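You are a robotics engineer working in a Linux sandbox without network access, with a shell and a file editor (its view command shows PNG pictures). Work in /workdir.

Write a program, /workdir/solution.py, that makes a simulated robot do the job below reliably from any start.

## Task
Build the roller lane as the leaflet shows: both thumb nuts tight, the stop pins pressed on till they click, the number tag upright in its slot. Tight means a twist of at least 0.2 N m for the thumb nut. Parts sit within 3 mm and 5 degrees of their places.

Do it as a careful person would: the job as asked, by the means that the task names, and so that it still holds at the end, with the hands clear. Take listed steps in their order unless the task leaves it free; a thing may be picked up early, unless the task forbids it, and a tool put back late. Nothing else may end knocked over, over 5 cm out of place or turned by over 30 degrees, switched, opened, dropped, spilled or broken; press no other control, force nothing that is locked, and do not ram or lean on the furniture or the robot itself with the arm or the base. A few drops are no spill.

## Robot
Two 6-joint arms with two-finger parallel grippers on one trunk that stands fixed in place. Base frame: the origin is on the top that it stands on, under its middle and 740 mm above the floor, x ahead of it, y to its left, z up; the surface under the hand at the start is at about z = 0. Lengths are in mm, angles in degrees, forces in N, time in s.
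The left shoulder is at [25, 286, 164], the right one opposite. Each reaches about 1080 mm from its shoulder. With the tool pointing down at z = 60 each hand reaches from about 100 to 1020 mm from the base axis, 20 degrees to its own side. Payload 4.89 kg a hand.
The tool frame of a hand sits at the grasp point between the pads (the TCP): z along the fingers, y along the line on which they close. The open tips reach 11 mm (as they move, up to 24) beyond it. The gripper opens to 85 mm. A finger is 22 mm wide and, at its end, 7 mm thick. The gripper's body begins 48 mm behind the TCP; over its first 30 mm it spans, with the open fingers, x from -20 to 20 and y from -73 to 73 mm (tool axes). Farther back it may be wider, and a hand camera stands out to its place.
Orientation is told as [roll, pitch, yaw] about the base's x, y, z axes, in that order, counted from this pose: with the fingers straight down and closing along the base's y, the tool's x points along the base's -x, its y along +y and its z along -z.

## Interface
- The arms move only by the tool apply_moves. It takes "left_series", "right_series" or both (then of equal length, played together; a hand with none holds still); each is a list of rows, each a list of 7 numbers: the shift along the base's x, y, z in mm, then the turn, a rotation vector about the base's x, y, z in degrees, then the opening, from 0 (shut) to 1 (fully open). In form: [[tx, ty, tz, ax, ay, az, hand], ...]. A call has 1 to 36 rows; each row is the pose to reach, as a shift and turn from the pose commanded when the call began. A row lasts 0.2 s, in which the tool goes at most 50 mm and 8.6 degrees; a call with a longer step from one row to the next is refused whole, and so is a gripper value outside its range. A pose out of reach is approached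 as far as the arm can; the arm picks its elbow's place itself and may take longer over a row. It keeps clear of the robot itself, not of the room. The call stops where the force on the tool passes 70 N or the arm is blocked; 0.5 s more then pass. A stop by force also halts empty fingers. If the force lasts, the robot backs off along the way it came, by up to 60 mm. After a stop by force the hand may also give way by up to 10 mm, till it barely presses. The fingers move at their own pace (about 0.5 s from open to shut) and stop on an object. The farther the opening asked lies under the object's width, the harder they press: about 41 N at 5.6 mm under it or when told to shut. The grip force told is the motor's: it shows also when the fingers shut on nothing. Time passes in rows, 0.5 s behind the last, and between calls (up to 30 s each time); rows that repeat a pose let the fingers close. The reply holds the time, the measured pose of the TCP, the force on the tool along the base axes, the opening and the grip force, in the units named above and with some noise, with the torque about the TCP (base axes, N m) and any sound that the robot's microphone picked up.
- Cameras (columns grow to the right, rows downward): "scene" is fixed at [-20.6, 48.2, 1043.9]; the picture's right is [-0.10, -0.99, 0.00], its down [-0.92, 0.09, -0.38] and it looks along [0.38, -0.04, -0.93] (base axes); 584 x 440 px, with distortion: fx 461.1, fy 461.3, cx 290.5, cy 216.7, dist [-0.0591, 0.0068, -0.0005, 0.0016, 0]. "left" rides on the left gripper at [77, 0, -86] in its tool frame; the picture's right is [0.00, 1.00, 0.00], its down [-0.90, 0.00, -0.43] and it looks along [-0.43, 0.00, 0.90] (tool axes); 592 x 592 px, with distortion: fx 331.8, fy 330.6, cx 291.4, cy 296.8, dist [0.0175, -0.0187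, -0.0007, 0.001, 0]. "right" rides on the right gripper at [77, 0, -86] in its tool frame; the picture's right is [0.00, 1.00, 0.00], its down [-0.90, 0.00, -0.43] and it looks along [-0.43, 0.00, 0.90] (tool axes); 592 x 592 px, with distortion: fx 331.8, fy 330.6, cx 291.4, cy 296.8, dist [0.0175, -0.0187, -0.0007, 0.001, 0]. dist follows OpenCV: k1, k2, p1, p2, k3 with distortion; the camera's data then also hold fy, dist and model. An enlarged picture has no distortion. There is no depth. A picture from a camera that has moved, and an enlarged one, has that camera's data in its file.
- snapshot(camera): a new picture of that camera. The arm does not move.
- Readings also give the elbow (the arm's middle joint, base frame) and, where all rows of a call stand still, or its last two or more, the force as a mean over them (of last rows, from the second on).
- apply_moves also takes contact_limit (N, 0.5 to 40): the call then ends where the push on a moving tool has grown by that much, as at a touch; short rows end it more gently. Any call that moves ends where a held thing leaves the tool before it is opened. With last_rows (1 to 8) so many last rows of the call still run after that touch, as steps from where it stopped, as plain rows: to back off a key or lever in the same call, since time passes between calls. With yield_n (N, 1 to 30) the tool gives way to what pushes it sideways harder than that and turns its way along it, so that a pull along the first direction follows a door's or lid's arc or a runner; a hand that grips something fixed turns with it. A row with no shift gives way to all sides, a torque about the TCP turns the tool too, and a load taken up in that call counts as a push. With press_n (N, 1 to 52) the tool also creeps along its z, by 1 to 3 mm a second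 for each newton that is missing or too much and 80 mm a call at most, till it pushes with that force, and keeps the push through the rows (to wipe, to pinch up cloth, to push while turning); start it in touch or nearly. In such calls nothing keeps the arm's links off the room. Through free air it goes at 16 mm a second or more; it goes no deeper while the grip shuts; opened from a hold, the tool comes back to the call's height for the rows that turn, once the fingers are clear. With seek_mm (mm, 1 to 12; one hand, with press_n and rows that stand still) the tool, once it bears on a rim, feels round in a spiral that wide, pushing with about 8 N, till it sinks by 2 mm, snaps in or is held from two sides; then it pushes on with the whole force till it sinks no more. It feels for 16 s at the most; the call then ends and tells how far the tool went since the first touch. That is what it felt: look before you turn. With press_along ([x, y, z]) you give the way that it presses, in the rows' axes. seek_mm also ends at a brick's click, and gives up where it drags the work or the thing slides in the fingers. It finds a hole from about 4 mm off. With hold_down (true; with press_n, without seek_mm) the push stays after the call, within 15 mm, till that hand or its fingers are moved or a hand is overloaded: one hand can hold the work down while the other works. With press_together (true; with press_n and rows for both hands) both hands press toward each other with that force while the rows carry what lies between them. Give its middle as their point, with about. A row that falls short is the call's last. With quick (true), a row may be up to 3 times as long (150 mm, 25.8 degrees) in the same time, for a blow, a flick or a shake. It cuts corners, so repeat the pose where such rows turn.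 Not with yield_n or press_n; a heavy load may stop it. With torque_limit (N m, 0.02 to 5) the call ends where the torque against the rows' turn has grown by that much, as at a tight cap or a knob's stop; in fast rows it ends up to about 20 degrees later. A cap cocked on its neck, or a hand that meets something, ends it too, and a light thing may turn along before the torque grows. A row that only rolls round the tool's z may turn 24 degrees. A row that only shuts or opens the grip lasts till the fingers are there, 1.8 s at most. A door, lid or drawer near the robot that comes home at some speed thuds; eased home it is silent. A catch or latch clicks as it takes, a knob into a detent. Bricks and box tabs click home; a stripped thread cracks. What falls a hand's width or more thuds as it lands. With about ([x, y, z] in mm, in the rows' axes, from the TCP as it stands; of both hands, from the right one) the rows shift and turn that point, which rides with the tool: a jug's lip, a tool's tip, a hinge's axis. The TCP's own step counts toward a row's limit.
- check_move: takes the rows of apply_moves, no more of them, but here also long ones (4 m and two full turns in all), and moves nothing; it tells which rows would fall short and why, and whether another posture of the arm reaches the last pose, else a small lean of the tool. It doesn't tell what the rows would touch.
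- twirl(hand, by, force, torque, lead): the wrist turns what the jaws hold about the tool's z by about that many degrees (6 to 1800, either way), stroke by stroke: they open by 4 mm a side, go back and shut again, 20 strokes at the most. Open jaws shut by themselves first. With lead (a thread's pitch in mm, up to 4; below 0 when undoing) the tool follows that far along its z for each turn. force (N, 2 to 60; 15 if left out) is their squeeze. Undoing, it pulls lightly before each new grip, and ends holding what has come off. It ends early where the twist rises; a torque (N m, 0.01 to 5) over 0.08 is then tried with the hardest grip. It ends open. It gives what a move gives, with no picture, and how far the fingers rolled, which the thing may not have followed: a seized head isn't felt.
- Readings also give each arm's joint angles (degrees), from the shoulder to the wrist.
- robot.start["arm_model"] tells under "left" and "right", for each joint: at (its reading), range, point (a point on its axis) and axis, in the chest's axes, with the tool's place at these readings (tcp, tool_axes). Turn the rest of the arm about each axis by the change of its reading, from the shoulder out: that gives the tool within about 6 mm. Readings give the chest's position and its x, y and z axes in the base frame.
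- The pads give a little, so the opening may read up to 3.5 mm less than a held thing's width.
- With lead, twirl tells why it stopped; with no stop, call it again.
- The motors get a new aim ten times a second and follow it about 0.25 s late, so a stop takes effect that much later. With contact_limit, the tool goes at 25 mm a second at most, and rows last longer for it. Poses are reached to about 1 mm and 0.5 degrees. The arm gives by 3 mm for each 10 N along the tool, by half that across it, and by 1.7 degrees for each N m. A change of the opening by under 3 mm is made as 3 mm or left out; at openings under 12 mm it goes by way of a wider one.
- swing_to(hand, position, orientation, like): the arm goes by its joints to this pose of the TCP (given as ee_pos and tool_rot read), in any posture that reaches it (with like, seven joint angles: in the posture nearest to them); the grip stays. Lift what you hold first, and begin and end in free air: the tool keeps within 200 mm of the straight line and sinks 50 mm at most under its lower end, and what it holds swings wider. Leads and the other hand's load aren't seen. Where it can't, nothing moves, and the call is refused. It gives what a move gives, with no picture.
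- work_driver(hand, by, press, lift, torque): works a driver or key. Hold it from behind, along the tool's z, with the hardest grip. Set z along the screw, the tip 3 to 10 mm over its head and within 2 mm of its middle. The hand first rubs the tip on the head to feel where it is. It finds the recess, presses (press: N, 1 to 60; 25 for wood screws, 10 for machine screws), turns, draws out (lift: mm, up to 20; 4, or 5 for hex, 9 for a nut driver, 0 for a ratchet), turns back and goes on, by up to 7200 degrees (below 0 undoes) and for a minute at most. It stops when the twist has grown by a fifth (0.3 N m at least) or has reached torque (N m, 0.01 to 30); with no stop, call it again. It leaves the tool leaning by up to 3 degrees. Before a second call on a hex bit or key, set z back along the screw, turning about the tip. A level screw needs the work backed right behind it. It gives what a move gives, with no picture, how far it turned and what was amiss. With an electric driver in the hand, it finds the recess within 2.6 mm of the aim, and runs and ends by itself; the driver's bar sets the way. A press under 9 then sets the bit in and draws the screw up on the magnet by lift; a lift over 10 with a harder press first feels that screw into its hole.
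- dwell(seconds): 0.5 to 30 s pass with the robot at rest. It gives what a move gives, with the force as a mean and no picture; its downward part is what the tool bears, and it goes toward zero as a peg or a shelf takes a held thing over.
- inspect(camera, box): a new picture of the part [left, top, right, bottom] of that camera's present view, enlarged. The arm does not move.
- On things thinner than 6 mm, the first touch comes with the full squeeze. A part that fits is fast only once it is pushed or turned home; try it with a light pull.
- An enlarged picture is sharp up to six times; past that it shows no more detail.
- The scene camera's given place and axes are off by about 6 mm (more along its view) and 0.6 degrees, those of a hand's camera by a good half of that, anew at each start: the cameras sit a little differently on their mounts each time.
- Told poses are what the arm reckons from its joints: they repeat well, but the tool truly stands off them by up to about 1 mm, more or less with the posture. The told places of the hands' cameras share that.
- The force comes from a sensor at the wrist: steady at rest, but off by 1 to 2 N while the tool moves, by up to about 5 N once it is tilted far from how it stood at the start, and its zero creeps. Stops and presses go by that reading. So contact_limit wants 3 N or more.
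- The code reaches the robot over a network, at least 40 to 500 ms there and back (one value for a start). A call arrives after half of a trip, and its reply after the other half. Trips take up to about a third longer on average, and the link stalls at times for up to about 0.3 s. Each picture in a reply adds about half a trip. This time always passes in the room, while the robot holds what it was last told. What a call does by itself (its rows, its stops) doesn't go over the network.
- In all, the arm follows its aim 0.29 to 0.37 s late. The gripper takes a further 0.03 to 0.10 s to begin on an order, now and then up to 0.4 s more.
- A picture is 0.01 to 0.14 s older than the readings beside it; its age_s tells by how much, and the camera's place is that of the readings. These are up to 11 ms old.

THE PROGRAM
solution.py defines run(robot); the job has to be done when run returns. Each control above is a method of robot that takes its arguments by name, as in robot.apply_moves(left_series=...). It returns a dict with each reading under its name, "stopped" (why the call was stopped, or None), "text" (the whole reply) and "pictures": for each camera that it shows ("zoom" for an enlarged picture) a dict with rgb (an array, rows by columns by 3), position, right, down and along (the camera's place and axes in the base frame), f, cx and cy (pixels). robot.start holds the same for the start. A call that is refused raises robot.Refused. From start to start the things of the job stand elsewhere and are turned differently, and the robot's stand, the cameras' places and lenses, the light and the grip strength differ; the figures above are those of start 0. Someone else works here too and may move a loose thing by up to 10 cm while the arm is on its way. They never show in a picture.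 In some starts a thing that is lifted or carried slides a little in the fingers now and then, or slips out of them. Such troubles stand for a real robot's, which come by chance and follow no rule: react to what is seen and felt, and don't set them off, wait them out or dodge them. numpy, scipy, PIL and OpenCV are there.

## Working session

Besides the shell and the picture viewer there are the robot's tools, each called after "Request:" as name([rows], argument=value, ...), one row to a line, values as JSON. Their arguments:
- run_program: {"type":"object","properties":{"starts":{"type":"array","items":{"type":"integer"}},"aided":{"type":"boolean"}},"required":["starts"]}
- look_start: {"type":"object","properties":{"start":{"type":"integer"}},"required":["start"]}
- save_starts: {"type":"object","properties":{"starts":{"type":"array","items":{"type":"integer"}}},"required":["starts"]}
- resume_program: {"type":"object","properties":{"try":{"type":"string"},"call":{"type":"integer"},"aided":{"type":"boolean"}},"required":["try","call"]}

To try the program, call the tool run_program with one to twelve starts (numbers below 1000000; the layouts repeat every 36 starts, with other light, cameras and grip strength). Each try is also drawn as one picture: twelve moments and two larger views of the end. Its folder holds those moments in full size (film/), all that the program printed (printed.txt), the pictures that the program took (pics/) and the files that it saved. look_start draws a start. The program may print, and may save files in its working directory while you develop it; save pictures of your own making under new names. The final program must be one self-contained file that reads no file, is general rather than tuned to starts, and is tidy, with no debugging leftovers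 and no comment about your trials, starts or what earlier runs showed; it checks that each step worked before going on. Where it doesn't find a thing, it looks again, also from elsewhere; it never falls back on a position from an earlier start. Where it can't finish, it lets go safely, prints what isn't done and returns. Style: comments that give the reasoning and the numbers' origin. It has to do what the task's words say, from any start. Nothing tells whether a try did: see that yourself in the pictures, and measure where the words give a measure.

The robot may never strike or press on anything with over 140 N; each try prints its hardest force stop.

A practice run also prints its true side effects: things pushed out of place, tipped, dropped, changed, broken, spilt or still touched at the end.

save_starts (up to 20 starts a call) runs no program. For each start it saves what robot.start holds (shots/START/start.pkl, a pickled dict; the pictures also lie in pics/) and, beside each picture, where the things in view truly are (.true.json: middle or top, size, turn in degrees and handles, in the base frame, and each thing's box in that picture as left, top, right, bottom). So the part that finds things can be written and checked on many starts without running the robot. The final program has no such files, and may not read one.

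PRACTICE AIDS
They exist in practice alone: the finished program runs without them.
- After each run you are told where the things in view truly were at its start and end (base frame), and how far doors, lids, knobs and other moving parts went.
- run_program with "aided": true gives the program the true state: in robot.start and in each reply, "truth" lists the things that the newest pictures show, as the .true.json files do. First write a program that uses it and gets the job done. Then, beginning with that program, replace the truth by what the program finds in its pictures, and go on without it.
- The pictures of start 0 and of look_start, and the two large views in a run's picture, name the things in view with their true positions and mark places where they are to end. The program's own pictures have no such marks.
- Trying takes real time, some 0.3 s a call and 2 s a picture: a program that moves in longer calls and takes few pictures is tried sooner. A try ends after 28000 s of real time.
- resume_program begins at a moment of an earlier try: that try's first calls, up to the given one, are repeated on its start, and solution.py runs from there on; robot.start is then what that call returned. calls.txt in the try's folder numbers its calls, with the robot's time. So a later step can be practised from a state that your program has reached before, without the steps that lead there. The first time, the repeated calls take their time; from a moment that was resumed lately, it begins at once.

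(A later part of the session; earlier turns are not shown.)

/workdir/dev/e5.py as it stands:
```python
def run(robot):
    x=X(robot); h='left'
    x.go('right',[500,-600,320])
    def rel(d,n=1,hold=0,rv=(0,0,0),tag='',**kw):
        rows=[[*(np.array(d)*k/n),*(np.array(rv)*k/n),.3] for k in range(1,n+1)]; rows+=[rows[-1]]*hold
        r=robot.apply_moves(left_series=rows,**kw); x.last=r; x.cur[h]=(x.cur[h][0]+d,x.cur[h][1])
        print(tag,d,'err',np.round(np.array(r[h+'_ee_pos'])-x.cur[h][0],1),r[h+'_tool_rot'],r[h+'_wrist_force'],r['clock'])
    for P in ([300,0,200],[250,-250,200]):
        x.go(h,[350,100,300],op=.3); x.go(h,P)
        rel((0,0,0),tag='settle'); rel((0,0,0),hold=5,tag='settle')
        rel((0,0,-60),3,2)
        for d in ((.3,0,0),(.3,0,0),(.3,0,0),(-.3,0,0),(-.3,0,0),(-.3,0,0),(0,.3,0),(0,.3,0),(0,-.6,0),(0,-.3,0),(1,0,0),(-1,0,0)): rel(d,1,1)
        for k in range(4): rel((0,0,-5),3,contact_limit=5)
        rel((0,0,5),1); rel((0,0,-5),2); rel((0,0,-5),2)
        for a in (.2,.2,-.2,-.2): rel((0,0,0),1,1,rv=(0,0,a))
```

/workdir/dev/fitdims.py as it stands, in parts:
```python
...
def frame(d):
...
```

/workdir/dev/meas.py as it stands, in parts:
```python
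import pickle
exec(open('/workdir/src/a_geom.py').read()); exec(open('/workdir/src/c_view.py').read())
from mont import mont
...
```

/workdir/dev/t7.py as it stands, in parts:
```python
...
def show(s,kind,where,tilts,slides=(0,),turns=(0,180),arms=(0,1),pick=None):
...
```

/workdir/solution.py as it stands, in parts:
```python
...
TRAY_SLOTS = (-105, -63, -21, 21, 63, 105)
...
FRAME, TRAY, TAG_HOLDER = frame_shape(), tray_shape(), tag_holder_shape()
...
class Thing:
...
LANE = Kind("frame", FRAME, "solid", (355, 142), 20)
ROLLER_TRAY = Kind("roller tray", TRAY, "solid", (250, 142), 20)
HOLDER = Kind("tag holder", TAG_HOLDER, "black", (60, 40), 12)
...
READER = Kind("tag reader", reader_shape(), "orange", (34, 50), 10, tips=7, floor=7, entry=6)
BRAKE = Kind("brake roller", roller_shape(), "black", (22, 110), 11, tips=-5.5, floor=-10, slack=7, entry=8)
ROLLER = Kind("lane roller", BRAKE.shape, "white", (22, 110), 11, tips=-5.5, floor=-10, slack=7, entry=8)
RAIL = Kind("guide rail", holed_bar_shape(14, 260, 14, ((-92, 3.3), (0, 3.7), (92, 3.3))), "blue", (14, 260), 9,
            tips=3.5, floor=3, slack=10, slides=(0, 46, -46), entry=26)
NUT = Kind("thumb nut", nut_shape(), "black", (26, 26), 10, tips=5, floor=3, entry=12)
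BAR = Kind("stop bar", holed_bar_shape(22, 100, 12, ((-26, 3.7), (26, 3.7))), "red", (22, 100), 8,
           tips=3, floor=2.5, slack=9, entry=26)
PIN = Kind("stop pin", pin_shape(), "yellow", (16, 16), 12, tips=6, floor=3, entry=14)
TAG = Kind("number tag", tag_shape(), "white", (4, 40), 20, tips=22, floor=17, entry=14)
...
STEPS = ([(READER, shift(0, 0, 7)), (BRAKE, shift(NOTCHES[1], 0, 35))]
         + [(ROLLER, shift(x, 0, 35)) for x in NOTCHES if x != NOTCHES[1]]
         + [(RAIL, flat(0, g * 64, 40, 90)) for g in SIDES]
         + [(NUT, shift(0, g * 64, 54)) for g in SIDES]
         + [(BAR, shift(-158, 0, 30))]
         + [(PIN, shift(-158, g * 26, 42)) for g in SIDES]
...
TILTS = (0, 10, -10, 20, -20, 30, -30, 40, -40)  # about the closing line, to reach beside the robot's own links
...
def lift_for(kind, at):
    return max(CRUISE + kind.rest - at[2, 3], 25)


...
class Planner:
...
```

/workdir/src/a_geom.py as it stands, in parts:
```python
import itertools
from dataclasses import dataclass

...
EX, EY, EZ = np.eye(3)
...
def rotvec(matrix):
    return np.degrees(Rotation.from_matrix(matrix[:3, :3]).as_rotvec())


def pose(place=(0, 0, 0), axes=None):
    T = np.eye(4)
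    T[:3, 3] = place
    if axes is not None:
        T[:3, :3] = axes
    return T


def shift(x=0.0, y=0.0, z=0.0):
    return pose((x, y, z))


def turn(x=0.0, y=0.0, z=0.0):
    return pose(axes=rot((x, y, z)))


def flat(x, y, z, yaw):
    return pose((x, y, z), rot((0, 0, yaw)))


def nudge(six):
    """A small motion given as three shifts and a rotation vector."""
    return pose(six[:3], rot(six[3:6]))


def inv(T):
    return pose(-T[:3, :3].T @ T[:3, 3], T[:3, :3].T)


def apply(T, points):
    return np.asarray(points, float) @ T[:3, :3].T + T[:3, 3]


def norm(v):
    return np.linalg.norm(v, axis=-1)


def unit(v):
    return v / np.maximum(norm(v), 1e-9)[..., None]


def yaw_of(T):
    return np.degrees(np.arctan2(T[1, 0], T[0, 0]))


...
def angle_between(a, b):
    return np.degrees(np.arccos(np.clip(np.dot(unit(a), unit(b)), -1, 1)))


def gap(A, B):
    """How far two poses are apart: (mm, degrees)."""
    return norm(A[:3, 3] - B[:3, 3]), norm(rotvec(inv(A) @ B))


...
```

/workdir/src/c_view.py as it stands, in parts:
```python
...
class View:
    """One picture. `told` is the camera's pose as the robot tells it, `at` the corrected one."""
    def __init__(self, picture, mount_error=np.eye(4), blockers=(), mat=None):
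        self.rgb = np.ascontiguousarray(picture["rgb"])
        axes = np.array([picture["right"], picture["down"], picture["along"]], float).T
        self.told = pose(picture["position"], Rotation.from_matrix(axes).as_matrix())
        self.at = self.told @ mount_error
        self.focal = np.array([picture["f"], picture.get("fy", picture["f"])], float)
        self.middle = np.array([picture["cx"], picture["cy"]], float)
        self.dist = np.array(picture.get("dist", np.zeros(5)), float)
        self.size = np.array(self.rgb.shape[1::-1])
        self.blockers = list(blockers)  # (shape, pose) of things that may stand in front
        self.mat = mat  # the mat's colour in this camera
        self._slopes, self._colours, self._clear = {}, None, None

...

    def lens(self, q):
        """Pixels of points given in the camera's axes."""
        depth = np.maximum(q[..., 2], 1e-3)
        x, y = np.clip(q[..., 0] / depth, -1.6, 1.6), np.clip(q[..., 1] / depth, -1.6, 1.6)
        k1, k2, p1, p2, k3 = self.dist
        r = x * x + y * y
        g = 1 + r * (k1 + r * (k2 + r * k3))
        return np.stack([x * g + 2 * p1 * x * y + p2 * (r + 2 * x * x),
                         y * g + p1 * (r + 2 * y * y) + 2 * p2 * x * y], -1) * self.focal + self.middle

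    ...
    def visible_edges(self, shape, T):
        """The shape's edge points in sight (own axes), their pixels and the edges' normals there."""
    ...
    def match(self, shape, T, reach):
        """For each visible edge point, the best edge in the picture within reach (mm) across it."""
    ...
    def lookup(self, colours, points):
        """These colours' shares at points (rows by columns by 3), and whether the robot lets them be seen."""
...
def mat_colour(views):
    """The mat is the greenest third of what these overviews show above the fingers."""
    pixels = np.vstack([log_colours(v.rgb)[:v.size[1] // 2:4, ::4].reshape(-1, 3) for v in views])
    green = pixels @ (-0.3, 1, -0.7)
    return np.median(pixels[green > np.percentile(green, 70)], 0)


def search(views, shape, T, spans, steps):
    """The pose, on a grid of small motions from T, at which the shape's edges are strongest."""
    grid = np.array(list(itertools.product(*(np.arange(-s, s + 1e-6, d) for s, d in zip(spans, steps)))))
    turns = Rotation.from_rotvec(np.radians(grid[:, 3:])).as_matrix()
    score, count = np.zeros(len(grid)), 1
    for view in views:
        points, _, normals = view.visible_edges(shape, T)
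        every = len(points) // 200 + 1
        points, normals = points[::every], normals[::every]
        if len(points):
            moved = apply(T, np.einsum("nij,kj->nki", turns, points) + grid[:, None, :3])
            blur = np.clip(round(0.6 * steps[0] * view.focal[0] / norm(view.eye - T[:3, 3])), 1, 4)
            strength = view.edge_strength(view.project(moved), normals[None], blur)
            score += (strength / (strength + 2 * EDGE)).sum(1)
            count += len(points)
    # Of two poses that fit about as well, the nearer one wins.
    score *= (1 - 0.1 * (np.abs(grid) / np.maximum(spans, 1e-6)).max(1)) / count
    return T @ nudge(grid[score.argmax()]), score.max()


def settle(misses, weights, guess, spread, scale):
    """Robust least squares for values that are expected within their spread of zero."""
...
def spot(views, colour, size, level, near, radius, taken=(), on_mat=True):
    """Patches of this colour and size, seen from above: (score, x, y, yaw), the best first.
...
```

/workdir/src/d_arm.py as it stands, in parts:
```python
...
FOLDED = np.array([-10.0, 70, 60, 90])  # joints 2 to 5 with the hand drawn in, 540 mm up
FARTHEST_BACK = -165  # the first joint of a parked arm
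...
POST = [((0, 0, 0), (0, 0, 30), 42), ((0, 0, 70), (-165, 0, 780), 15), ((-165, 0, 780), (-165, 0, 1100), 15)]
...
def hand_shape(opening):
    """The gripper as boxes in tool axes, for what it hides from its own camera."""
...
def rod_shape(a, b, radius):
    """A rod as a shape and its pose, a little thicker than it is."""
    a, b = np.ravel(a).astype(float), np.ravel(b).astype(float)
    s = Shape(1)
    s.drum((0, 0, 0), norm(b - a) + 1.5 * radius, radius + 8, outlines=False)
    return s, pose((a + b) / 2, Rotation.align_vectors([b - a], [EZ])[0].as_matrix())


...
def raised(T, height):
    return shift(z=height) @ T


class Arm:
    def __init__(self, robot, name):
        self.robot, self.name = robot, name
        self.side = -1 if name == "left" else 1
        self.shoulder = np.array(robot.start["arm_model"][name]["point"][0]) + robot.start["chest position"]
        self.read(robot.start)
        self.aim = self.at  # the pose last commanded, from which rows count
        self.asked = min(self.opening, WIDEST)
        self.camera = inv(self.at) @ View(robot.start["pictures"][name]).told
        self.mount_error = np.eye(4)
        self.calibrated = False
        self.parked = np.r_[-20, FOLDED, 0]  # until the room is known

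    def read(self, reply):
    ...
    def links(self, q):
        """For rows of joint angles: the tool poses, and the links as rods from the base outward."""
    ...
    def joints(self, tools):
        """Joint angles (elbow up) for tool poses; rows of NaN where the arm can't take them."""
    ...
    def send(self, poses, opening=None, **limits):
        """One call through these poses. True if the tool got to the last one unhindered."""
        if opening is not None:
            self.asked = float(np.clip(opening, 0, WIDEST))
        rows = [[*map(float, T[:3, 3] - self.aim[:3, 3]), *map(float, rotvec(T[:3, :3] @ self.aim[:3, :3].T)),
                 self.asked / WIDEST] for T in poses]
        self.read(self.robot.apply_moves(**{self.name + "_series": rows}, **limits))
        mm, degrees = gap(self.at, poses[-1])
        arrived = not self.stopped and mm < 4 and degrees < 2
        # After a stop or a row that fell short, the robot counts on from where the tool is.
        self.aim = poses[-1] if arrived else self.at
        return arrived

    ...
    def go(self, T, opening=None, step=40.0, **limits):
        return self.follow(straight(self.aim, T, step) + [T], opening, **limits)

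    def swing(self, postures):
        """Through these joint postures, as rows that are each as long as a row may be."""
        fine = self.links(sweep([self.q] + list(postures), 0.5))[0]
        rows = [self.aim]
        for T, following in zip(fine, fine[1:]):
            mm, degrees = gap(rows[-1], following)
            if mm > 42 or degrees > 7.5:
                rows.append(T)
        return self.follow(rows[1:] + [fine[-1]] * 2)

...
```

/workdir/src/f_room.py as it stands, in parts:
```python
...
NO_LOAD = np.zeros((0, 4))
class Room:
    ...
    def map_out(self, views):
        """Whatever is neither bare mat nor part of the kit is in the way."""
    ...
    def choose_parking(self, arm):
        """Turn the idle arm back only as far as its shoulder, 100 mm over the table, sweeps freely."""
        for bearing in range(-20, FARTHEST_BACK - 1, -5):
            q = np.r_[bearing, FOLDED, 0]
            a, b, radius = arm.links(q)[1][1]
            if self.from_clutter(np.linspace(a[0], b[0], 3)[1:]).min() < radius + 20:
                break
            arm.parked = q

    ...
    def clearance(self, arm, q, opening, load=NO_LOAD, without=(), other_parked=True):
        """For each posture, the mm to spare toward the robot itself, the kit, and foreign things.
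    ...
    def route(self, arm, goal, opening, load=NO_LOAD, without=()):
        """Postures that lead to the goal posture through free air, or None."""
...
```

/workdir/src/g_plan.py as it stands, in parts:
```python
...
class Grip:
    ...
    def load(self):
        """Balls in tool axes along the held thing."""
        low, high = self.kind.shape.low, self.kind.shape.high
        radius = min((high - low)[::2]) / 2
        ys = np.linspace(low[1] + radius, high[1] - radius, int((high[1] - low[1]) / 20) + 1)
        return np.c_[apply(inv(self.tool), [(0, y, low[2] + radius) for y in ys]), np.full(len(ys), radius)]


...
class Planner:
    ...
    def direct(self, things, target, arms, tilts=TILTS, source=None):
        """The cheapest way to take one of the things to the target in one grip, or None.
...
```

```bash
cd /workdir && python3 - <<'E'
import re
p='src/d_arm.py'; s=open(p).read()
s=s.replace("""        self.calibrated = False
        self.parked = np.r_[-20, FOLDED, 0]  # until the room is known
""","""        self.mat = None  # the mat's colour in its camera
        self.table = None  # the table's height as this arm reckons it, once its camera is calibrated
        self.parked = np.r_[-20 if name == "left" else -60, FOLDED, 0]  # until the room is known
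""")
s=s.replace("""    def swing(self, postures):""","""    def trim(self, T):
        \"\"\"To this pose exactly: the joints stick a little, so aim past it by what is missing.\"\"\"
        if not self.go(T):
            return False
        for _ in range(4):
            mm, degrees = gap(self.at, T)
            if mm < 0.25 and degrees < 0.2:
                break
            self.send([T @ inv(self.at) @ self.aim] * 2)
        return True

    def swing(self, postures):""")
open(p,'w').write(s)
p='src/f_room.py'; s=open(p).read()
s=s.replace("for bearing in range(-20, FARTHEST_BACK - 1, -5):","for bearing in np.arange(arm.parked[0], FARTHEST_BACK - 1, -5):")
open(p,'w').write(s)
E
cat > src/h_eyes.py <<'E'


# ----------------------------------------------------------------------------------------------
# Finding and measuring things with the hands' cameras.
# ----------------------------------------------------------------------------------------------

# Overviews from 500 mm up, as the camera's x and y and the tool's yaw and pitch. Each shows the
# half of the table below it that the gripper doesn't hide; the second set fills in from other sides.
OVERVIEWS = [{"left": [(330, -100, -90, 25), (330, 200, -90, 25), (410, 330, 0, 22), (380, 250, 90, 25)],
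              "right": [(340, -400, -90, 25), (340, -330, 90, 25), (330, 30, 90, 25)]},
             {"left": [(450, 100, 0, 22), (300, 100, 180, 22), (330, 380, -90, 25)],
              "right": [(410, -330, 0, 22), (450, -100, 0, 22), (300, -330, 180, 22)]}]


class Trouble(Exception):
    """Something didn't work out; the message tells what was seen or felt."""


class Eyes:
    def __init__(self, robot):
        self.robot = robot
        self.arms = [Arm(robot, "left"), Arm(robot, "right")]
        self.room = Room(self.arms)
        self.things = self.room.things
        self.frame = None

    def travel(self, arm, goal, load=NO_LOAD, without=()):
        """Through free air to a tool pose or a posture."""
        q = goal if goal.ndim == 1 else arm.joints(goal)[0]
        way = None if np.isnan(q).any() else self.room.route(arm, q, arm.asked, load, without)
        if way is None:
            raise Trouble(f"no free way for the {arm.name} arm")
        if not arm.swing(way):
            raise Trouble(f"the {arm.name} arm didn't arrive ({arm.stopped or 'a row fell short'})")

    def make_way_for(self, arm):
        other = next(a for a in self.arms if a is not arm)
        if np.abs(other.q - other.parked)[:5].max() > 3:
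            self.travel(other, np.r_[other.parked[:5], other.q[5]])

    def look(self, arm, at=()):
        """A picture in which the robot and all things but those looked at count as hiding others."""
        picture = self.robot.snapshot(camera=arm.name)["pictures"][arm.name]
        blockers = [(hand_shape(arm.opening), arm.at)]
        blockers += [rod_shape(*rod) for rod in POST + [rod for a in self.arms for rod in a.links(a.q)[1]]]
        view = View(picture, arm.mount_error, blockers, arm.mat)
        view.others = [(t.shape, t.at) for t in self.things if t.at is not None and t not in at]
        return view

    def overviews(self, places):
        views = []
        for arm in self.arms:
            self.make_way_for(arm)
            own = []
            for x, y, yaw, pitch in places[arm.name]:
                axes = tool_axes(yaw, pitch)
                try:
                    self.travel(arm, pose((x, y, 500) - axes @ arm.camera[:3, 3], axes))
                except Trouble:
                    continue
                own.append(self.look(arm))
            if own and arm.mat is None:
                arm.mat = mat_colour(own)
            for view in own:
                view.mat = arm.mat
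            views += own
        return views

    def survey(self):
        for arm in self.arms:
            arm.go(raised(arm.at, max(440 - arm.at[2, 3], 0)), opening=0)
        views = []
        for places in OVERVIEWS:
            views += self.overviews(places)
            missing = self.find_kit(views)
            if not missing:
                self.room.map_out(views)
                return
        raise Trouble("not found: " + ", ".join(missing))

    def find_kit(self, views):
        """Find all things of the kit in overviews; returns the names of those that aren't there."""
        self.things.clear()

        def patches(kind, near, radius, count, least):
            found = spot(views, kind.colour, kind.size, kind.level, near, radius, self.things)
            return [flat(x, y, 0, yaw) for score, x, y, yaw in itertools.islice(found, count) if score > least]

        def best_fit(shape, guesses):
            T, _ = max((search(views, shape, T, (12, 12, 0, 0, 0, 3), (3, 3, 1, 1, 1, 1)) for T in guesses),
                       key=lambda found: found[1])
            return fit(views, shape, T, (5, 5, 0, 0, 0, 2), (4, 3, 2))[0]

        middle = np.array([300.0, -200.0])  # of the part of the table that both arms share
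        trays = patches(ROLLER_TRAY, middle, 700, 1, 0.6)
        if not trays:
            return [ROLLER_TRAY.name]
        tray = Thing(ROLLER_TRAY, best_fit(TRAY, trays))
        self.things.append(tray)
        # The frame's origin lies 27.5 mm off its middle, and it may point either way.
        frames = [T @ turn(z=angle) @ shift(27.5) for T in patches(LANE, middle, 700, 3, 0.4) for angle in (0, 180)]
        if not frames:
            return [LANE.name]
        self.frame = Thing(LANE, best_fit(FRAME, frames))
        self.things.append(self.frame)
        missing = []
        for kind, count in ((HOLDER, 1), (READER, 1), (RAIL, 2), (BAR, 1), (NUT, 2), (PIN, 2)):
            found = patches(kind, self.frame.at[:3, 3], 650, count, 0.35)
            self.things += [Thing(kind, T) for T in found]
            missing += [kind.name] * (count - len(found))
        if not missing:
            self.fill(next(t for t in self.things if t.kind is HOLDER), [(TAG, shift(0, 0, 6))])
            slots = [shift(x, 0, 23.5) for x in TRAY_SLOTS]
            darkest = np.argmax([share(views, "black", tray.at @ slot, (10, 80), 9) for slot in slots])
            self.fill(tray, [(BRAKE if k == darkest else ROLLER, slot) for k, slot in enumerate(slots)])
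        return missing

    def fill(self, carrier, contents):
        for kind, place in contents:
            self.things.append(Thing(kind, carrier.at @ place))
            self.things[-1].carrier = carrier

    def shift_with_contents(self, carrier, T):
        for thing in self.things:
            if thing.carrier is carrier:
                thing.at = T @ inv(carrier.at) @ thing.at
        carrier.at = T

    def viewpoints(self, arm, target, distance, pitches, load=NO_LOAD, without=()):
        """Postures with room to spare from which the camera sees the target well clear of the fingers."""
        sight = arm.camera[:3, :3] @ unit(np.array([0, -0.3, 1]))  # a third of the way up from the middle
        tools = [pose(target - axes @ (arm.camera[:3, 3] + distance * sight), axes)
                 for axes in (tool_axes(yaw, pitch) for pitch in pitches for yaw in range(0, 360, 15))]
        q = arm.joints(tools)
        q = q[~np.isnan(q).any(1)]
        return q[(self.room.clearance(arm, q, arm.asked, load, without) > (12, 30, 30)).all(1)] if len(q) else q

    def calibrate(self, arm):
        """The camera sits some mm off its told place. That shifts the frame differently in pictures
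        from different sides, so five of them give both the camera's true place and the frame's."""
        postures = self.viewpoints(arm, apply(self.frame.at, (-30, 0, 30)), 270, (-10, 10, 30))
        axes = arm.links(postures)[0][:, :3, :3].reshape(-1, 9)
        chosen = [np.argmin(norm(postures - arm.q))]
        while len(chosen) < 5:  # each next one is turned as far as can be from those before
            chosen.append(np.argmax(np.min([norm(axes - axes[k]) for k in chosen], 0)))
        views, matches = [], []
        for q in sorted(postures[chosen], key=lambda q: q[5]):
            self.travel(arm, q)
            view = self.look(arm, [self.frame]).among_things()
            T, _ = search([view], FRAME, self.frame.at, (12, 12, 0, 0, 0, 2), (2, 2, 1, 1, 1, 1))
            T, _ = fit([view], FRAME, T, (3, 3, 5, 0.5, 0.5, 1))
            views.append(view)
            matches.append(view.match(FRAME, T, 1.0))

        def misses(values):
            for view in views:
                view.at = view.told @ nudge(values[:6])
            return np.concatenate([v.misses(m, self.frame.at @ nudge(values[6:])) for v, m in zip(views, matches)])

        values = np.zeros(12)
        for reach in (12, 3, 2, 1.5, 1):
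            weights = np.concatenate([m[3] for m in matches])
            values = settle(misses, weights, values, (5, 5, 5, 0.5, 0.5, 0.5, 8, 8, 2, 0.15, 0.15, 2), reach / 3)
            misses(values)
            if reach < 12:
                matches = [view.match(FRAME, self.frame.at @ nudge(values[6:]), reach / 2) for view in views]
        T = self.frame.at @ nudge(values[6:])
        arm.mount_error, arm.table = nudge(values[:6]), T[2, 3]
        self.shift_with_contents(self.frame, flat(*T[:3, 3], yaw_of(T)))
        return views

    def measure(self, view, thing, T, span=8, spin=4):
        """The pose of a thing that stands near T, by its edges, and the share of them that fit."""
        spin = 0 if thing.kind.round else spin
        T, _ = search([view], thing.shape, T, (span, span, 0, 0, 0, spin), (1, 1, 1, 1, 1, 1))
        return fit([view], thing.shape, T, (2, 2, 0.5, 0, 0, spin / 2), (1.5, 1, 0.7))

    def locate(self, arm, thing):
        """Measure a loose thing from where the hand is. False if it isn't to be seen there."""
        carrier = thing.carrier
        view = self.look(arm, [thing, carrier])
        base = carrier or thing
        kind = base.kind
        taken = [t for t in self.things if t.at is not None and t is not base and t.carrier is not base]
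        # Someone may have moved it by 100 mm.
        for score, x, y, yaw in itertools.islice(spot([view], kind.colour, kind.size, kind.level, base.at[:3, 3], 130, taken), 2):
            pass
        view = view.among_things()
        T = thing.at.copy()
        T[2, 3] += arm.table - (thing.table if hasattr(thing, "table") else 0)
        thing.table = arm.table
        T, quality = self.measure(view, thing, T, 12, 8)
        thing.at = T
        return quality > 0.3

    def locate_frame(self, view):
        T, quality = self.measure(view, self.frame, self.frame.at, 4, 1)
        self.shift_with_contents(self.frame, T)
        return quality

    def in_hand(self, view, arm, thing, held):
        """The held thing's pose in tool axes. Between the pads it can only slide and swivel."""
        T, _ = search([view], thing.shape, arm.at @ held, (0, 4, 4, 0, 0, 0), (1, 1, 1, 1, 1, 1))
        T, quality = fit([view], thing.shape, T, (0.3, 1.5, 1, 1, 0.1, 0.3), (1.5, 1, 0.7))
        return inv(arm.at) @ T, quality
E
cat > src/k_job.py <<'E'


# ----------------------------------------------------------------------------------------------
# The job.
# ----------------------------------------------------------------------------------------------

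class Job(Eyes):
    def __init__(self, robot):
        super().__init__(robot)
        self.planner = Planner(self.room)
        self.arm = self.arms[1]  # the one used last

    def choose(self, kind, place):
        things = [t for t in self.things if t.kind is kind and not t.placed]
        target = self.frame.at @ place
        extra = {arm: 0 if arm is self.arm else 1.5 if arm.table is not None else 3 for arm in self.arms}
        plan = self.planner.direct(things, target, extra, (0,) if kind is NUT else TILTS)
        if plan is None:
            raise Trouble("no grip reaches both the part and its place")
        return plan

    def take_over(self, arm):
        self.make_way_for(arm)
        self.arm = arm
        if arm.table is None:
            self.calibrate(arm)

    def pick(self, plan):
        arm, thing, grip = plan.arm, plan.thing, plan.grip
        lift = lift_for(thing.kind, plan.start)
        arm.asked = grip.opening
        self.travel(arm, raised(plan.start @ grip.tool, lift))
        thing.at = plan.start
        if not self.locate(arm, thing):
            raise Trouble("the part isn't where it was")
        T = thing.at @ grip.tool
        above = thing.shape.high[2] - thing.kind.tips + 6
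        arm.go(raised(T, lift))
        arm.trim(raised(T, above))
        if not arm.go(raised(arm.aim, -above), step=4, contact_limit=8):
            arm.go(raised(T, lift))
            raise Trouble("the fingers met something")
        arm.grip(max(grip.width - 8, 0))
        if abs(arm.opening - grip.width + 1) > 3.5:
            opening = arm.opening
            arm.grip(grip.opening)
            arm.go(raised(T, lift))
            raise Trouble(f"the fingers shut to {opening:.0f} mm")
        held = inv(arm.at) @ thing.at
        held[1, 3] = 0  # the fingers centre it
        thing.carrier = None
        arm.go(raised(T, lift), step=20)
        return held

    def put(self, plan, held):
        arm, thing, grip, kind = plan.arm, plan.thing, plan.grip, plan.thing.kind
        place = inv(self.frame.at) @ plan.end
        lift = lift_for(kind, plan.end) + 10
        self.travel(arm, raised(plan.end @ inv(held), lift), grip.load(), [thing])
        for attempt in range(3):
            thing.at = arm.at @ held
            view = self.look(arm, [self.frame, thing])
            held, _ = self.in_hand(view, arm, thing, held)
            view.others.append((thing.shape, arm.at @ held))
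            self.locate_frame(view.among_things())
            T = self.frame.at @ place @ inv(held)
            arm.go(raised(T, lift))
            arm.trim(raised(T, kind.entry + 4))
            arm.go(raised(arm.aim, -kind.entry - 7), step=1.5, contact_limit=6)
            proud = arm.at[2, 3] - T[2, 3]
            self.note("put", kind.name, proud=proud, stopped=arm.stopped, force=arm.force)
            if kind is PIN and proud < kind.entry - 2:
                arm.send([arm.aim] * 15, press_n=30)
                self.note("press", arm.at[2, 3] - T[2, 3], arm.text[-300:])
                break
            if kind is NUT and proud < kind.entry + 0.5:
                for _ in range(4):
                    arm.read(self.robot.twirl(hand=arm.name, by=1800, force=15, torque=0.3, lead=1))
                    arm.aim = arm.at
                    self.note("twirl", arm.at[2, 3] - T[2, 3], arm.text[:600])
                    if arm.stopped:
                        break
                break
            if proud < 1.5:
                break
            arm.go(raised(T, lift))
        else:
            raise Trouble("it doesn't go in")
        arm.grip(grip.opening)
        thing.at, thing.placed, thing.carrier = self.frame.at @ place, True, self.frame
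        arm.go(raised(arm.aim, lift), step=20)

    def step(self, kind, place):
        plan = self.choose(kind, place)
        self.take_over(plan.arm)
        self.put(plan, self.pick(plan))

    def note(self, *args, **more):
        pass


def run(robot):
    job = Job(robot)
    job.survey()
    for kind, place in STEPS:
        job.step(kind, place)
E
python3 - <<'E'
p='/workdir/src/c_view.py'; s=open(p).read()
s=s.replace("import itertools\n","import copy\nimport itertools\n")
s=s.replace("""        self.mat = mat  # the mat's colour in this camera
""","""        self.others = []  # the same for things of the kit, which colours are still read from
        self.mat = mat  # the mat's colour in this camera
""")
s=s.replace("""    def lens(self, q):""","""    def among_things(self):
        \"\"\"The same picture, less what the kit's other things hide.\"\"\"
        view = copy.copy(self)
        view.blockers = self.blockers + self.others
        return view

    def lens(self, q):""")
s=s.replace("""def search(views""","""def share(views, colour, T, size, level):
    \"\"\"The share of this colour in a level patch of this size, so far above the pose's origin.\"\"\"
    xs, ys = (np.linspace(-n / 2, n / 2, 9) for n in size)
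    points = apply(T, np.stack(np.meshgrid(xs, ys, [level], indexing="ij"), -1)[:, :, 0])
    found, seen = sum(view.lookup((colour,), points) for view in views).sum((1, 2))
    return found / max(seen, 20)


def search(views""")
open(p,'w').write(s)
p='/workdir/src/a_geom.py'; s=open(p).read()
s=s.replace("import itertools\n","import copy\nimport itertools\n",1)
open(p,'w').write(s)
E
cat > dev/tail.py <<'E'


# ---- development only ----
import pickle, time, os, traceback
_LOG=[]; _T0=time.process_time(); _TR={}
np.set_printoptions(precision=2,suppress=True,linewidth=200)
def _say(*a):
    open('notes.txt','a').write(' '.join(str(round(float(x),2)) if isinstance(x,(float,np.floating)) else str(x) for x in a)+'\n')
class _Rb:
    def __init__(s,r): s._r=r; s.start=r.start; s.n=0; s.clock=0; s.last=None
    def __getattr__(s,k):
        f=getattr(s._r,k)
        if not callable(f): return f
        if k=='Refused': return f
        def g(**kw):
            r=f(**kw); s.n+=1; s.last=r; s.clock=r.get('clock',s.clock)
            if r.get('stopped') and not kw.get('contact_limit') and k=='apply_moves': _say('   STOP call',s.n,r['stopped'])
            return r
        return g
def _note(self,*a,**k): _say('  [%d %.0fs]'%(self.robot.n,self.robot.clock),*a,*[f'{x}={np.round(v,2) if isinstance(v,(float,np.ndarray,np.floating)) else v}' for x,v in k.items()])
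Job.note=_note
_look=Eyes.look
def look(self,arm,*a,**k):
    v=_look(self,arm,*a,**k); r=self.robot.last
    p=dict(r['pictures'][arm.name]); p.update(hand=arm.name,tool=arm.at,q=[x.q for x in self.arms],opening=arm.opening,truth=r.get('truth'),mount=arm.mount_error,mat=arm.mat,table=arm.table,
        things=[(t.kind.name,None if t.at is None else t.at.copy(),t.placed) for t in self.things],n=self.robot.n,fits=[],tag=traceback.extract_stack()[-2].name)
    v.log=p; p['i']=len(_LOG); _LOG.append(p); return v
Eyes.look=look
_SH={id(k.shape):k.name for k in (LANE,ROLLER_TRAY,HOLDER,READER,ROLLER,RAIL,NUT,BAR,PIN,TAG)}
_fit=fit
def fit(views,shape,T,*a,**k):
    R,q=_fit(views,shape,T,*a,**k)
    if len(views)==1:
        v=views[0]; v.log['fits'].append((_SH.get(id(shape)),R,q,v.visible_edges(shape,R)[1]))
    return R,q
def _wrap(cls,name,show):
    f=getattr(cls,name)
    def g(self,*a,**k):
        try: r=f(self,*a,**k)
        except Trouble as e: _note(self,name,'TROUBLE',e); raise
        try: o=show(self,r,*a,**k)
        except Exception as e: o=('show failed',repr(e))
        if o is not None: _note(self,name,*o)
        return r
    setattr(cls,name,g)
def _six(T): return np.r_[T[:3,3],rotvec(T)]
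def _err(name,T,shape):
    tr=[t for t in (_LOG[-1]['truth'] or []) if t['name'].endswith(name.split()[-1])]
    c=apply(T,(shape.low+shape.high)/2)
    if not tr: return ''
    t=min(tr,key=lambda t:norm(c-t['centre'])); return 'err %s'%(c-t['centre']).round(1)
exec(open('/workdir/dev/hooks.py').read()) if False else None
E
cat > dev/hooks.py <<'E'
_wrap(Eyes,'survey',lambda s,r:([a.parked[0] for a in s.arms],s.room.wall,'cpu %.0f'%(time.process_time()-_T0)))
_wrap(Eyes,'calibrate',lambda s,r,arm:(arm.name,_six(arm.mount_error),arm.table,_err('frame',s.frame.at,FRAME),[round(p['fits'][-1][2],2) for p in _LOG[-5:]]))
_wrap(Eyes,'locate',lambda s,r,arm,t:('#%d'%_LOG[-1]['i'],t.kind.name,r,_LOG[-1]['fits'][-1][2],_err(t.kind.name,t.at,t.shape)))
_wrap(Eyes,'locate_frame',lambda s,r,v:(r,s.frame.at[:3,3],yaw_of(s.frame.at)))
_wrap(Eyes,'in_hand',lambda s,r,v,arm,t,held:('#%d'%_LOG[-1]['i'],r[1],_six(inv(held)@r[0]),_err(t.kind.name,arm.at@r[0],t.shape)))
_wrap(Job,'choose',lambda s,r,kind,place:('=====',kind.name,r.arm.name,'cost',r.cost,'tilt',round(angle_between(r.grip.tool[:3,2],-EZ))))
_wrap(Job,'pick',lambda s,r,plan:('opening',plan.arm.opening,_six(plan.grip.tool@r)))
_run=run
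def run(robot):
    try: _run(_Rb(robot))
    except Exception: _say(traceback.format_exc()); print(traceback.format_exc()[-600:])
    finally:
        _say('cpu',time.process_time()-_T0)
        for p in _LOG: p['rgb']=cv2.imencode('.jpg',p['rgb'],[cv2.IMWRITE_JPEG_QUALITY,98,cv2.IMWRITE_JPEG_SAMPLING_FACTOR,cv2.IMWRITE_JPEG_SAMPLING_FACTOR_444])[1]
        pickle.dump(_LOG,open('log.pkl','wb'))
E
sed -i '/^exec(open/d' dev/tail.py
cat > build.sh <<'E'
#!/bin/sh
cd /workdir
if [ "$1" = final ]; then cat src/[a-y]_*.py > solution.py; else cat src/[a-y]_*.py dev/tail.py dev/hooks.py $2 > solution.py; fi
python3 -m py_compile solution.py && rm -rf __pycache__
E
chmod +x build.sh; ./build.sh; df -h /workdir | tail -1; du -sh runs
```

```text
/dev/vda        252G  1.9G   80G   3% /
374M	runs
```

Request:
run_program(starts=[0], aided=true)

```text
start 0: the program ran to its end; ended at 888 s after 380 calls; force stops 0; side effects: none; picture: runs/014_start0/film.png
truly, at the start (base frame, mm): lane frame middle [250.0, -63.0, 33.0], turned -88.0 degrees; tag reader middle [83.0, 128.0, 8.0], turned -38.0 degrees; lane roller middle [245.0, -309.0, 24.0], turned -63.0 degrees; brake roller middle [320.0, -459.0, 24.0], turned -63.0 degrees; lane roller middle [264.0, -346.0, 24.0], turned -63.0 degrees; lane roller middle [283.0, -384.0, 24.0], turned -63.0 degrees; lane roller middle [301.0, -421.0, 24.0], turned -63.0 degrees; lane roller middle [339.0, -496.0, 24.0], turned -63.0 degrees; guide rail middle [376.0, 35.0, 7.0], turned -90.0 degrees; guide rail middle [411.0, -3.0, 7.0], turned -90.0 degrees; stop bar middle [454.0, 244.0, 6.0], turned -116.0 degrees; number tag middle [267.0, 175.0, 24.0], turned -2.0 degrees; thumb nut middle [407.0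, 333.0, 9.0], turned -124.0 degrees; stop pin middle [232.0, 303.0, 11.0], turned 123.0 degrees; thumb nut middle [341.0, 269.0, 9.0], turned 39.0 degrees; stop pin middle [334.0, 167.0, 11.0], turned 50.0 degrees
truly, at the end (base frame, mm): lane frame middle [249.0, -63.0, 33.0], turned -88.0 degrees; tag reader middle [249.0, -90.0, 15.0], turned -90.0 degrees; lane roller middle [251.0, -114.0, 35.0], turned -88.0 degrees; brake roller middle [248.0, -22.0, 35.0], turned -88.0 degrees; lane roller middle [250.0, -67.0, 35.0], turned -88.0 degrees; lane roller middle [252.0, -159.0, 35.0], turned -88.0 degrees; lane roller middle [253.0, -205.0, 35.0], turned -88.0 degrees; lane roller middle [248.0, 24.0, 35.0], turned -89.0 degrees; guide rail middle [185.0, -92.0, 47.0], turned -89.0 degrees; guide rail middle [313.0, -88.0, 47.0], turned -89.0 degrees; stop bar middle [246.0, 67.0, 36.0], turned 91.0 degrees; number tag middle [267.0, 175.0, 24.0], turned -2.0 degrees; thumb nut middle [314.0, -89.0, 62.0], turned 169.0 degrees; stop pin middle [271.0, 68.0, 53.0], turned 82.0 degrees; thumb nut middle [186.0, -92.0, 62.0], turned -17.0 degrees; stop pin middle [219.0, 67.0, 53.0], turned 45.0 degrees
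Traceback (most recent call last):
  File "solution.py", line 1441, in run
    try: _run(_Rb(robot))
         ~~~~^^^^^^^^^^^^
  File "solution.py", line 1380, in run
    job.step(kind, place)
    ~~~~~~~~^^^^^^^^^^^^^
  File "solution.py", line 1370, in step
    self.put(plan, self.pick(plan))
                   ~~~~~~~~~^^^^^^
  File "solution.py", line 1419, in g
    try: r=f(self,*a,**k)
           ~^^^^^^^^^^^^^
  File "solution.py", line 1309, in pick
    raise Trouble("the part isn't where it was")
<run_path>.Trouble: the part isn't where it was
```

```bash
cd /workdir && cat runs/014_start0/notes.txt | cut -c1-700
```

```text
  [19 36s] survey [np.float64(-110.0), np.float64(-165.0)] 690.0 cpu 16
  [19 36s] choose ===== tag reader right cost 0.47 tilt 0
  [30 73s] calibrate right [ 0.1  -0.1   3.53  0.04  0.11  0.03] -1.36 err [ 1.   0.6 -1.4] [0.66, 0.87, 0.76, 0.72, 0.89]
  [33 80s] locate #12 tag reader True 0.47 err [ 2.2 -0.1 -1.9]
  [43 95s] pick opening 34.1 [ 0.    0.24 -1.05 -0.1   0.2   0.26]
  [45 97s] in_hand #13 0.72 [-0.27  1.15 -3.34 -0.56 -0.   -0.05] err [ 3.5  0.3 -4.5]
  [45 97s] locate_frame 0.62 [252.16 -89.75  -1.52] -88.35
  [52 107s] put tag reader proud=1.86 stopped=stopped in row 8 (right hand): the force on the tool changed by as much as was asked; the commanded pose now lies on the row's line, as far along as the tool got force=[-0.2  0.2  1. ]
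  [54 108s] in_hand #14 0.84 [-0.27 -0.41  0.36 -0.44 -0.01 -0.04] err [ 2.7  0.1 -4.2]
  [54 108s] locate_frame 0.59 [252.13 -89.81  -1.48] -88.33
  [61 118s] put tag reader proud=-3.4 stopped=None force=[-0.6 -0.5  0.4]
  [64 122s] choose ===== brake roller right cost 1.25 tilt 0
  [66 125s] locate #15 brake roller True 0.65 err [-1.3 -0.4 -2. ]
  [76 140s] pick opening 21.6 [ 0.    0.02  0.27  0.2  -0.5   0.27]
  [78 143s] in_hand #16 0.75 [-0.11  2.41 -0.57 -0.02 -0.   -0.16] err [ 0.7 -0.2 -1.9]
  [78 143s] locate_frame 0.58 [251.7  -90.02  -1.43] -88.4
  [85 153s] put brake roller proud=-1.06 stopped=None force=[-0.5  0.1  3.4]
  [88 157s] choose ===== lane roller right cost 1.15 tilt 0
  [90 161s] locate #17 lane roller True 0.71 err [ 1.6  0.5 -1.9]
  [100 175s] pick opening 21.6 [ 0.    0.18 -0.65 -0.1  -0.   -0.11]
  [102 179s] in_hand #18 0.88 [-0.09 -1.54  0.53  0.43  0.   -0.17] err [ 0.1 -0.4 -1.3]
  [102 179s] locate_frame 0.63 [251.45 -90.21  -1.39] -88.43
  [109 189s] put lane roller proud=-0.09 stopped=stopped in row 11 (right hand): the force on the tool changed by as much as was asked; the commanded pose now lies on the row's line, as far along as the tool got force=[0.1 0.7 0.9]
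  [112 193s] choose ===== lane roller right cost 2.75 tilt 10
  [114 196s] locate #19 lane roller True 0.72 err [-0.2  0.  -1.6]
  [124 211s] pick opening 21.6 [ 0.    0.49 -0.6  -0.5  -0.2   0.47]
  [126 213s] in_hand #20 0.76 [ 0.06 -0.01  0.69  0.18  0.   -0.25] err [-0.4 -0.1 -0.6]
  [126 213s] locate_frame 0.75 [251.72 -90.18  -1.37] -88.35
  [133 223s] put lane roller proud=0.32 stopped=stopped in row 10 (right hand): the force on the tool changed by as much as was asked; the commanded pose now lies on the row's line, as far along as the tool got force=[-0.2  0.7  1.2]
  [136 227s] choose ===== lane roller right cost 1.87 tilt 10
  [138 230s] locate #21 lane roller True 0.69 err [ 0.  -0.4 -1.7]
  [148 244s] pick opening 21.6 [-0.   -0.22  0.66 -0.3  -0.1  -0.17]
  [150 246s] in_hand #22 0.82 [-0.13 -0.23  0.28  0.11  0.   -0.13] err [-0.1  0.5 -0.8]
  [150 246s] locate_frame 0.83 [251.83 -89.92  -1.69] -88.35
  [157 256s] put lane roller proud=0.4 stopped=stopped in row 10 (right hand): the force on the tool changed by as much as was asked; the commanded pose now lies on the row's line, as far along as the tool got force=[-0.1  0.3  0.6]
  [160 260s] choose ===== lane roller right cost 2.34 tilt 10
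  [162 262s] locate #23 lane roller True 0.74 err [ 0.8  0.4 -1.6]
  [172 277s] pick opening 21.6 [ 0.    0.48 -0.28 -0.1  -0.   -0.01]
  [174 279s] in_hand #24 0.81 [ 0.11 -0.01  0.4   0.23  0.   -0.08] err [ 0.1 -0.  -0.7]
  [174 279s] locate_frame 0.78 [252.32 -89.88  -1.62] -88.34
  [181 289s] put lane roller proud=0.63 stopped=stopped in row 11 (right hand): the force on the tool changed by as much as was asked; the commanded pose now lies on the row's line, as far along as the tool got force=[-0.4  0.8  1.8]
  [184 293s] choose ===== lane roller right cost 1.17 tilt 10
  [186 295s] locate #25 lane roller True 0.71 err [ 0.2  0.2 -1.7]
  [196 310s] pick opening 21.6 [ 0.    0.02 -0.27  0.2  -0.3  -0.15]
  [198 312s] in_hand #26 0.78 [-0.02  0.13  0.5  -0.23 -0.   -0.1 ] err [ 0.4 -0.3 -1.7]
  [198 312s] locate_frame 0.78 [252.41 -89.71  -1.56] -88.35
  [205 322s] put lane roller proud=0.27 stopped=stopped in row 11 (right hand): the force on the tool changed by as much as was asked; the commanded pose now lies on the row's line, as far along as the tool got force=[-0.4  0.7  1.4]
  [208 326s] choose ===== guide rail right cost 2.35 tilt 0
  [210 329s] locate #27 guide rail True 0.96 err [ 0.4  0.2 -1.5]
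  [220 345s] pick opening 14.0 [ 0.    0.04  0.69 -0.3   0.5   0.12]
  [222 347s] in_hand #28 0.93 [ 0.43  0.03  0.17 -0.01  0.01 -0.06] err [-0.   0.5 -1.1]
  [222 347s] locate_frame 0.72 [252.04 -89.97  -1.63] -88.27
  [230 360s] put guide rail proud=0.49 stopped=stopped in row 3 (right hand): the force on the tool changed by as much as was asked; the commanded pose now lies on the row's line, as far along as the tool got force=[0.5 1.1 0.7]
  [233 363s] choose ===== guide rail right cost 1.28 tilt 0
  [235 366s] locate #29 guide rail True 0.97 err [ 1.   0.2 -1.5]
  [245 380s] pick opening 14.0 [ 0.    0.52  0.1  -0.   -0.4   0.24]
  [247 382s] in_hand #30 0.9 [ 0.92  0.19  0.55  0.03  0.02 -0.15] err [ 0.3  0.3 -1.3]
  [247 382s] locate_frame 0.55 [251.5  -89.03  -1.52] -88.4
  [251 391s] put guide rail proud=0.38 stopped=stopped in row 3 (right hand): the force on the tool changed by as much as was asked; the commanded pose now lies on the row's line, as far along as the tool got force=[0.4 0.3 0.2]
  [254 394s] choose ===== thumb nut right cost 0.01 tilt 0
  [256 397s] locate #31 thumb nut True 0.41 err [ 1.   0.3 -1.7]
  [266 411s] pick opening 26.0 [-0.   -0.58  0.54  0.   -0.1  -0.  ]
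  [268 414s] in_hand #32 0.41 [-0.14  0.72 -1.76  0.42 -0.   -0.  ] err [ 0.9  1.6 -3.3]
  [268 414s] locate_frame 0.47 [252.77 -89.75  -1.89] -88.6
  [272 421s] put thumb nut proud=4.31 stopped=stopped in row 9 (right hand): the force on the tool changed by as much as was asked; the commanded pose now lies on the row's line, as far along as the tool got force=[ 0.4  1.8 -1.9]
  [273 484s] twirl 0.71 clock: 483.7
left_ee_pos: [60.4, 809.5, 536.4]
left_tool_rot: [0.1, 0.1, 179.6]
left_wrist_force: [0.1, 0.6, -0.1]
left_mean force: [0.14, 0.58, -0.34]
left_ft_torque: [-0.09, -0.01, -0.02]
left_opening: 0.0
left_gripper_force: 33.5
left_joint angles: [-110.1, -10.0, 0.0, 69.9, 59.9, 90.0, 69.5]
left_elbow: [91.9, 353.1, 583.0]
right_ee_pos: [185.8, -92.3, 82.6]
right_tool_rot: [-0.1, 0.2, -103.3]
right_wrist_force: [-0.2, 0.5, 0.7]
right_mean force: [-0.24, 0.7, 0.4]
right_ft_torque: [-0.05, -0.04, 0.03]
right_opening: 38.0
right_gripper_force: 0.1
right_joint angles: [46.4, -9.6, 0.0, 140.8,
  [274 544s] twirl -2.29 clock: 544.2
left_ee_pos: [60.4, 809.4, 536.4]
left_tool_rot: [0.1, 0.1, 179.6]
left_wrist_force: [0.2, 0.5, -0.4]
left_mean force: [0.1, 0.55, -0.18]
left_ft_torque: [-0.07, 0.0, -0.02]
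left_opening: 0.0
left_gripper_force: 32.9
left_joint angles: [-110.1, -10.0, 0.0, 70.0, 59.9, 90.0, 69.5]
left_elbow: [91.9, 353.1, 583.0]
right_ee_pos: [185.4, -92.2, 79.6]
right_tool_rot: [0.5, 0.3, -103.3]
right_wrist_force: [0.9, 0.5, 0.2]
right_mean force: [0.8, 0.62, 0.22]
right_ft_torque: [-0.05, 0.09, 0.02]
right_opening: 38.0
right_gripper_force: 0.1
right_joint angles: [46.8, -9.2, 0.0, 141.4, 132.7
  [275 578s] twirl -3.79 clock: 577.7
left_ee_pos: [60.4, 809.4, 536.4]
left_tool_rot: [0.1, 0.1, 179.6]
left_wrist_force: [-0.3, 0.6, -0.3]
left_mean force: [0.01, 0.57, -0.2]
left_ft_torque: [-0.09, -0.06, -0.01]
left_opening: 0.0
left_gripper_force: 33.4
left_joint angles: [-110.1, -10.0, 0.0, 70.0, 59.9, 90.0, 69.5]
left_elbow: [91.9, 353.1, 583.0]
right_ee_pos: [185.3, -92.3, 78.1]
right_tool_rot: [-0.3, -0.4, 57.7]
right_wrist_force: [0.2, 0.4, 0.5]
right_mean force: [0.12, 0.49, 0.61]
right_ft_torque: [-0.05, 0.0, 0.03]
right_opening: 38.0
right_gripper_force: 0.0
right_joint angles: [46.8, -9.0, 0.0, 141.4, 13
  [278 582s] choose ===== thumb nut right cost 0.02 tilt 0
  [280 585s] locate #33 thumb nut True 0.46 err [ 0.6  0.8 -1.8]
  [290 599s] pick opening 26.0 [-0.   -0.08 -0.03  0.4  -0.3   0.2 ]
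  [292 603s] in_hand #34 0.39 [-0.02 -1.42  1.14 -0.19  0.   -0.  ] err [ 0.4 -0.1  0.1]
  [292 603s] locate_frame 0.68 [250.13 -89.71  -1.73] -88.7
  [299 613s] put thumb nut proud=7.76 stopped=stopped in row 8 (right hand): the force on the tool changed by as much as was asked; the commanded pose now lies on the row's line, as far along as the tool got force=[0.3 0.1 0.2]
  [300 675s] twirl 3.86 clock: 675.4
left_ee_pos: [60.4, 809.5, 536.4]
left_tool_rot: [0.1, 0.1, 179.6]
left_wrist_force: [0.0, 1.1, 0.0]
left_mean force: [0.0, 0.69, 0.12]
left_ft_torque: [-0.17, -0.02, -0.02]
left_opening: 0.0
left_gripper_force: 33.5
left_joint angles: [-110.1, -10.0, 0.0, 70.0, 59.9, 90.0, 69.5]
left_elbow: [91.9, 353.1, 583.0]
right_ee_pos: [313.0, -88.8, 83.6]
right_tool_rot: [0.3, 0.0, -119.0]
right_wrist_force: [0.0, 0.5, 0.5]
right_mean force: [0.13, 0.44, 0.54]
right_ft_torque: [-0.06, -0.03, 0.01]
right_opening: 38.7
right_gripper_force: 0.0
right_joint angles: [34.0, 0.6, 0.0, 131.7, 132.
  [301 736s] twirl 0.86 clock: 735.9
left_ee_pos: [60.4, 809.5, 536.4]
left_tool_rot: [0.1, 0.1, 179.6]
left_wrist_force: [0.0, 0.8, 0.0]
left_mean force: [-0.11, 0.63, 0.2]
left_ft_torque: [-0.12, -0.02, -0.02]
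left_opening: 0.0
left_gripper_force: 33.2
left_joint angles: [-110.1, -10.0, 0.0, 70.0, 59.9, 90.0, 69.5]
left_elbow: [91.9, 353.1, 583.0]
right_ee_pos: [313.8, -88.7, 80.6]
right_tool_rot: [-0.8, -0.3, -119.1]
right_wrist_force: [0.0, 0.2, 0.2]
right_mean force: [0.06, 0.22, -0.05]
right_ft_torque: [0.0, -0.04, 0.02]
right_opening: 38.4
right_gripper_force: 0.1
right_joint angles: [33.5, 1.2, 0.0, 131.4, 13
  [302 770s] twirl -0.64 clock: 769.6
left_ee_pos: [60.4, 809.5, 536.4]
left_tool_rot: [0.1, 0.1, 179.6]
left_wrist_force: [-0.3, 0.5, 0.0]
left_mean force: [-0.16, 0.5, 0.29]
left_ft_torque: [-0.08, -0.06, -0.02]
left_opening: 0.0
left_gripper_force: 33.1
left_joint angles: [-110.1, -10.0, 0.0, 70.0, 59.9, 90.0, 69.5]
left_elbow: [91.9, 353.1, 583.0]
right_ee_pos: [314.0, -87.6, 79.1]
right_tool_rot: [0.5, -0.2, 64.6]
right_wrist_force: [-0.5, 0.0, 1.4]
right_mean force: [-0.45, -0.01, 1.12]
right_ft_torque: [0.0, -0.1, 0.01]
right_opening: 38.0
right_gripper_force: 0.0
right_joint angles: [33.6, 1.2, 0.0, 131.8, 133
  [305 773s] choose ===== stop bar right cost 4.32 tilt 20
  [307 778s] locate #35 stop bar True 0.96 err [-0.   0.6 -1.3]
  [317 792s] pick opening 22.0 [ 0.    0.67  0.18 -0.   -0.19  0.38]
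  [320 798s] in_hand #36 0.82 [-0.16  0.79 -0.28  0.34 -0.   -0.24] err [ 0.2  0.7 -1.9]
  [320 798s] locate_frame 0.82 [249.27 -90.31  -1.76] -88.73
  [328 811s] put stop bar proud=0.09 stopped=stopped in row 3 (right hand): the force on the tool changed by as much as was asked; the commanded pose now lies on the row's line, as far along as the tool got force=[ 0.2 -0.8  1.6]
  [331 815s] choose ===== stop pin right cost 0.03 tilt 0
  [333 818s] locate #37 stop pin True 0.81 err [ 1.   0.8 -1.3]
  [343 831s] pick opening 15.6 [-0.   -0.67 -0.74  0.   -0.4  -0.  ]
  [345 833s] in_hand #38 0.53 [ 0.43 -0.27  0.94  0.13  0.02  0.  ] err [ 0.6  0.  -0.2]
  [345 833s] locate_frame 0.89 [249.35 -90.2   -1.66] -88.79
  [349 840s] put stop pin proud=2.8 stopped=stopped in row 13 (right hand): the force on the tool changed by as much as was asked; the commanded pose now lies on the row's line, as far along as the tool got force=[0.2 0.6 1.8]
  [350 843s] press -4.2 orce: 27.8
right_joint angles: [56.7, 15.0, 0.0, 117.9, 132.8, 89.8, -4.6]
right_elbow: [113.9, -324.9, 574.9]
right joints allow a turn about the tool's z of: [180.0, -170.0]
chest position: [-0.1, 0.1, 164.0]
chest axes: [[1.0, 0.0, 0.0002], [0.0, 1.0, 0.0001], [-0.0002, -0.0001, 1.0]]
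heard: snap
  [353 848s] choose ===== stop pin right cost 1.46 tilt 10
  [355 850s] locate #39 stop pin True 0.79 err [ 0.2 -0.1 -1.3]
  [365 863s] pick opening 15.6 [ 0.    0.07  0.05 -0.4   0.1   0.02]
  [367 866s] in_hand #40 0.59 [ 0.07  0.22 -0.38 -0.12  0.    0.  ] err [ 0.5  0.4 -1.2]
  [367 866s] locate_frame 0.84 [249.49 -90.08  -1.81] -88.73
  [374 876s] put stop pin proud=1.52 stopped=stopped in row 14 (right hand): the force on the tool changed by as much as was asked; the commanded pose now lies on the row's line, as far along as the tool got force=[0.2 0.5 1.6]
  [375 880s] press -1.38 orce: 29.5
right_joint angles: [55.4, 15.5, 0.0, 120.4, 144.0, 96.8, 38.7]
right_elbow: [118.9, -323.0, 573.9]
right joints allow a turn about the tool's z of: [130.0, -210.0]
chest position: [-0.1, 0.1, 164.0]
chest axes: [[1.0, 0.0, 0.0002], [0.0, 1.0, 0.0001], [-0.0002, -0.0001, 1.0]]
heard: snap
  [378 884s] choose ===== number tag right cost 0.22 tilt 0
  [380 887s] locate #41 number tag False 0.19 err [ 17.4 -11.   -1.3]
  [380 887s] pick TROUBLE the part isn't where it was
Traceback (most recent call last):
  File "solution.py", line 1441, in run
    try: _run(_Rb(robot))
         ~~~~^^^^^^^^^^^^
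  File "solution.py", line 1380, in run
    job.step(kind, place)
    ~~~~~~~~^^^^^^^^^^^^^
  File "solution.py", line 1370, in step
    self.put(plan, self.pick(plan))
                   ~~~~~~~~~^^^^^^
  File "solution.py", line 1419, in g
    try: r=f(self,*a,**k)
           ~^^^^^^^^^^^^^
  File "solution.py", line 1309, in pick
    raise Trouble("the part isn't where it was")
<run_path>.Trouble: the part isn't where it was

cpu 34.25
```

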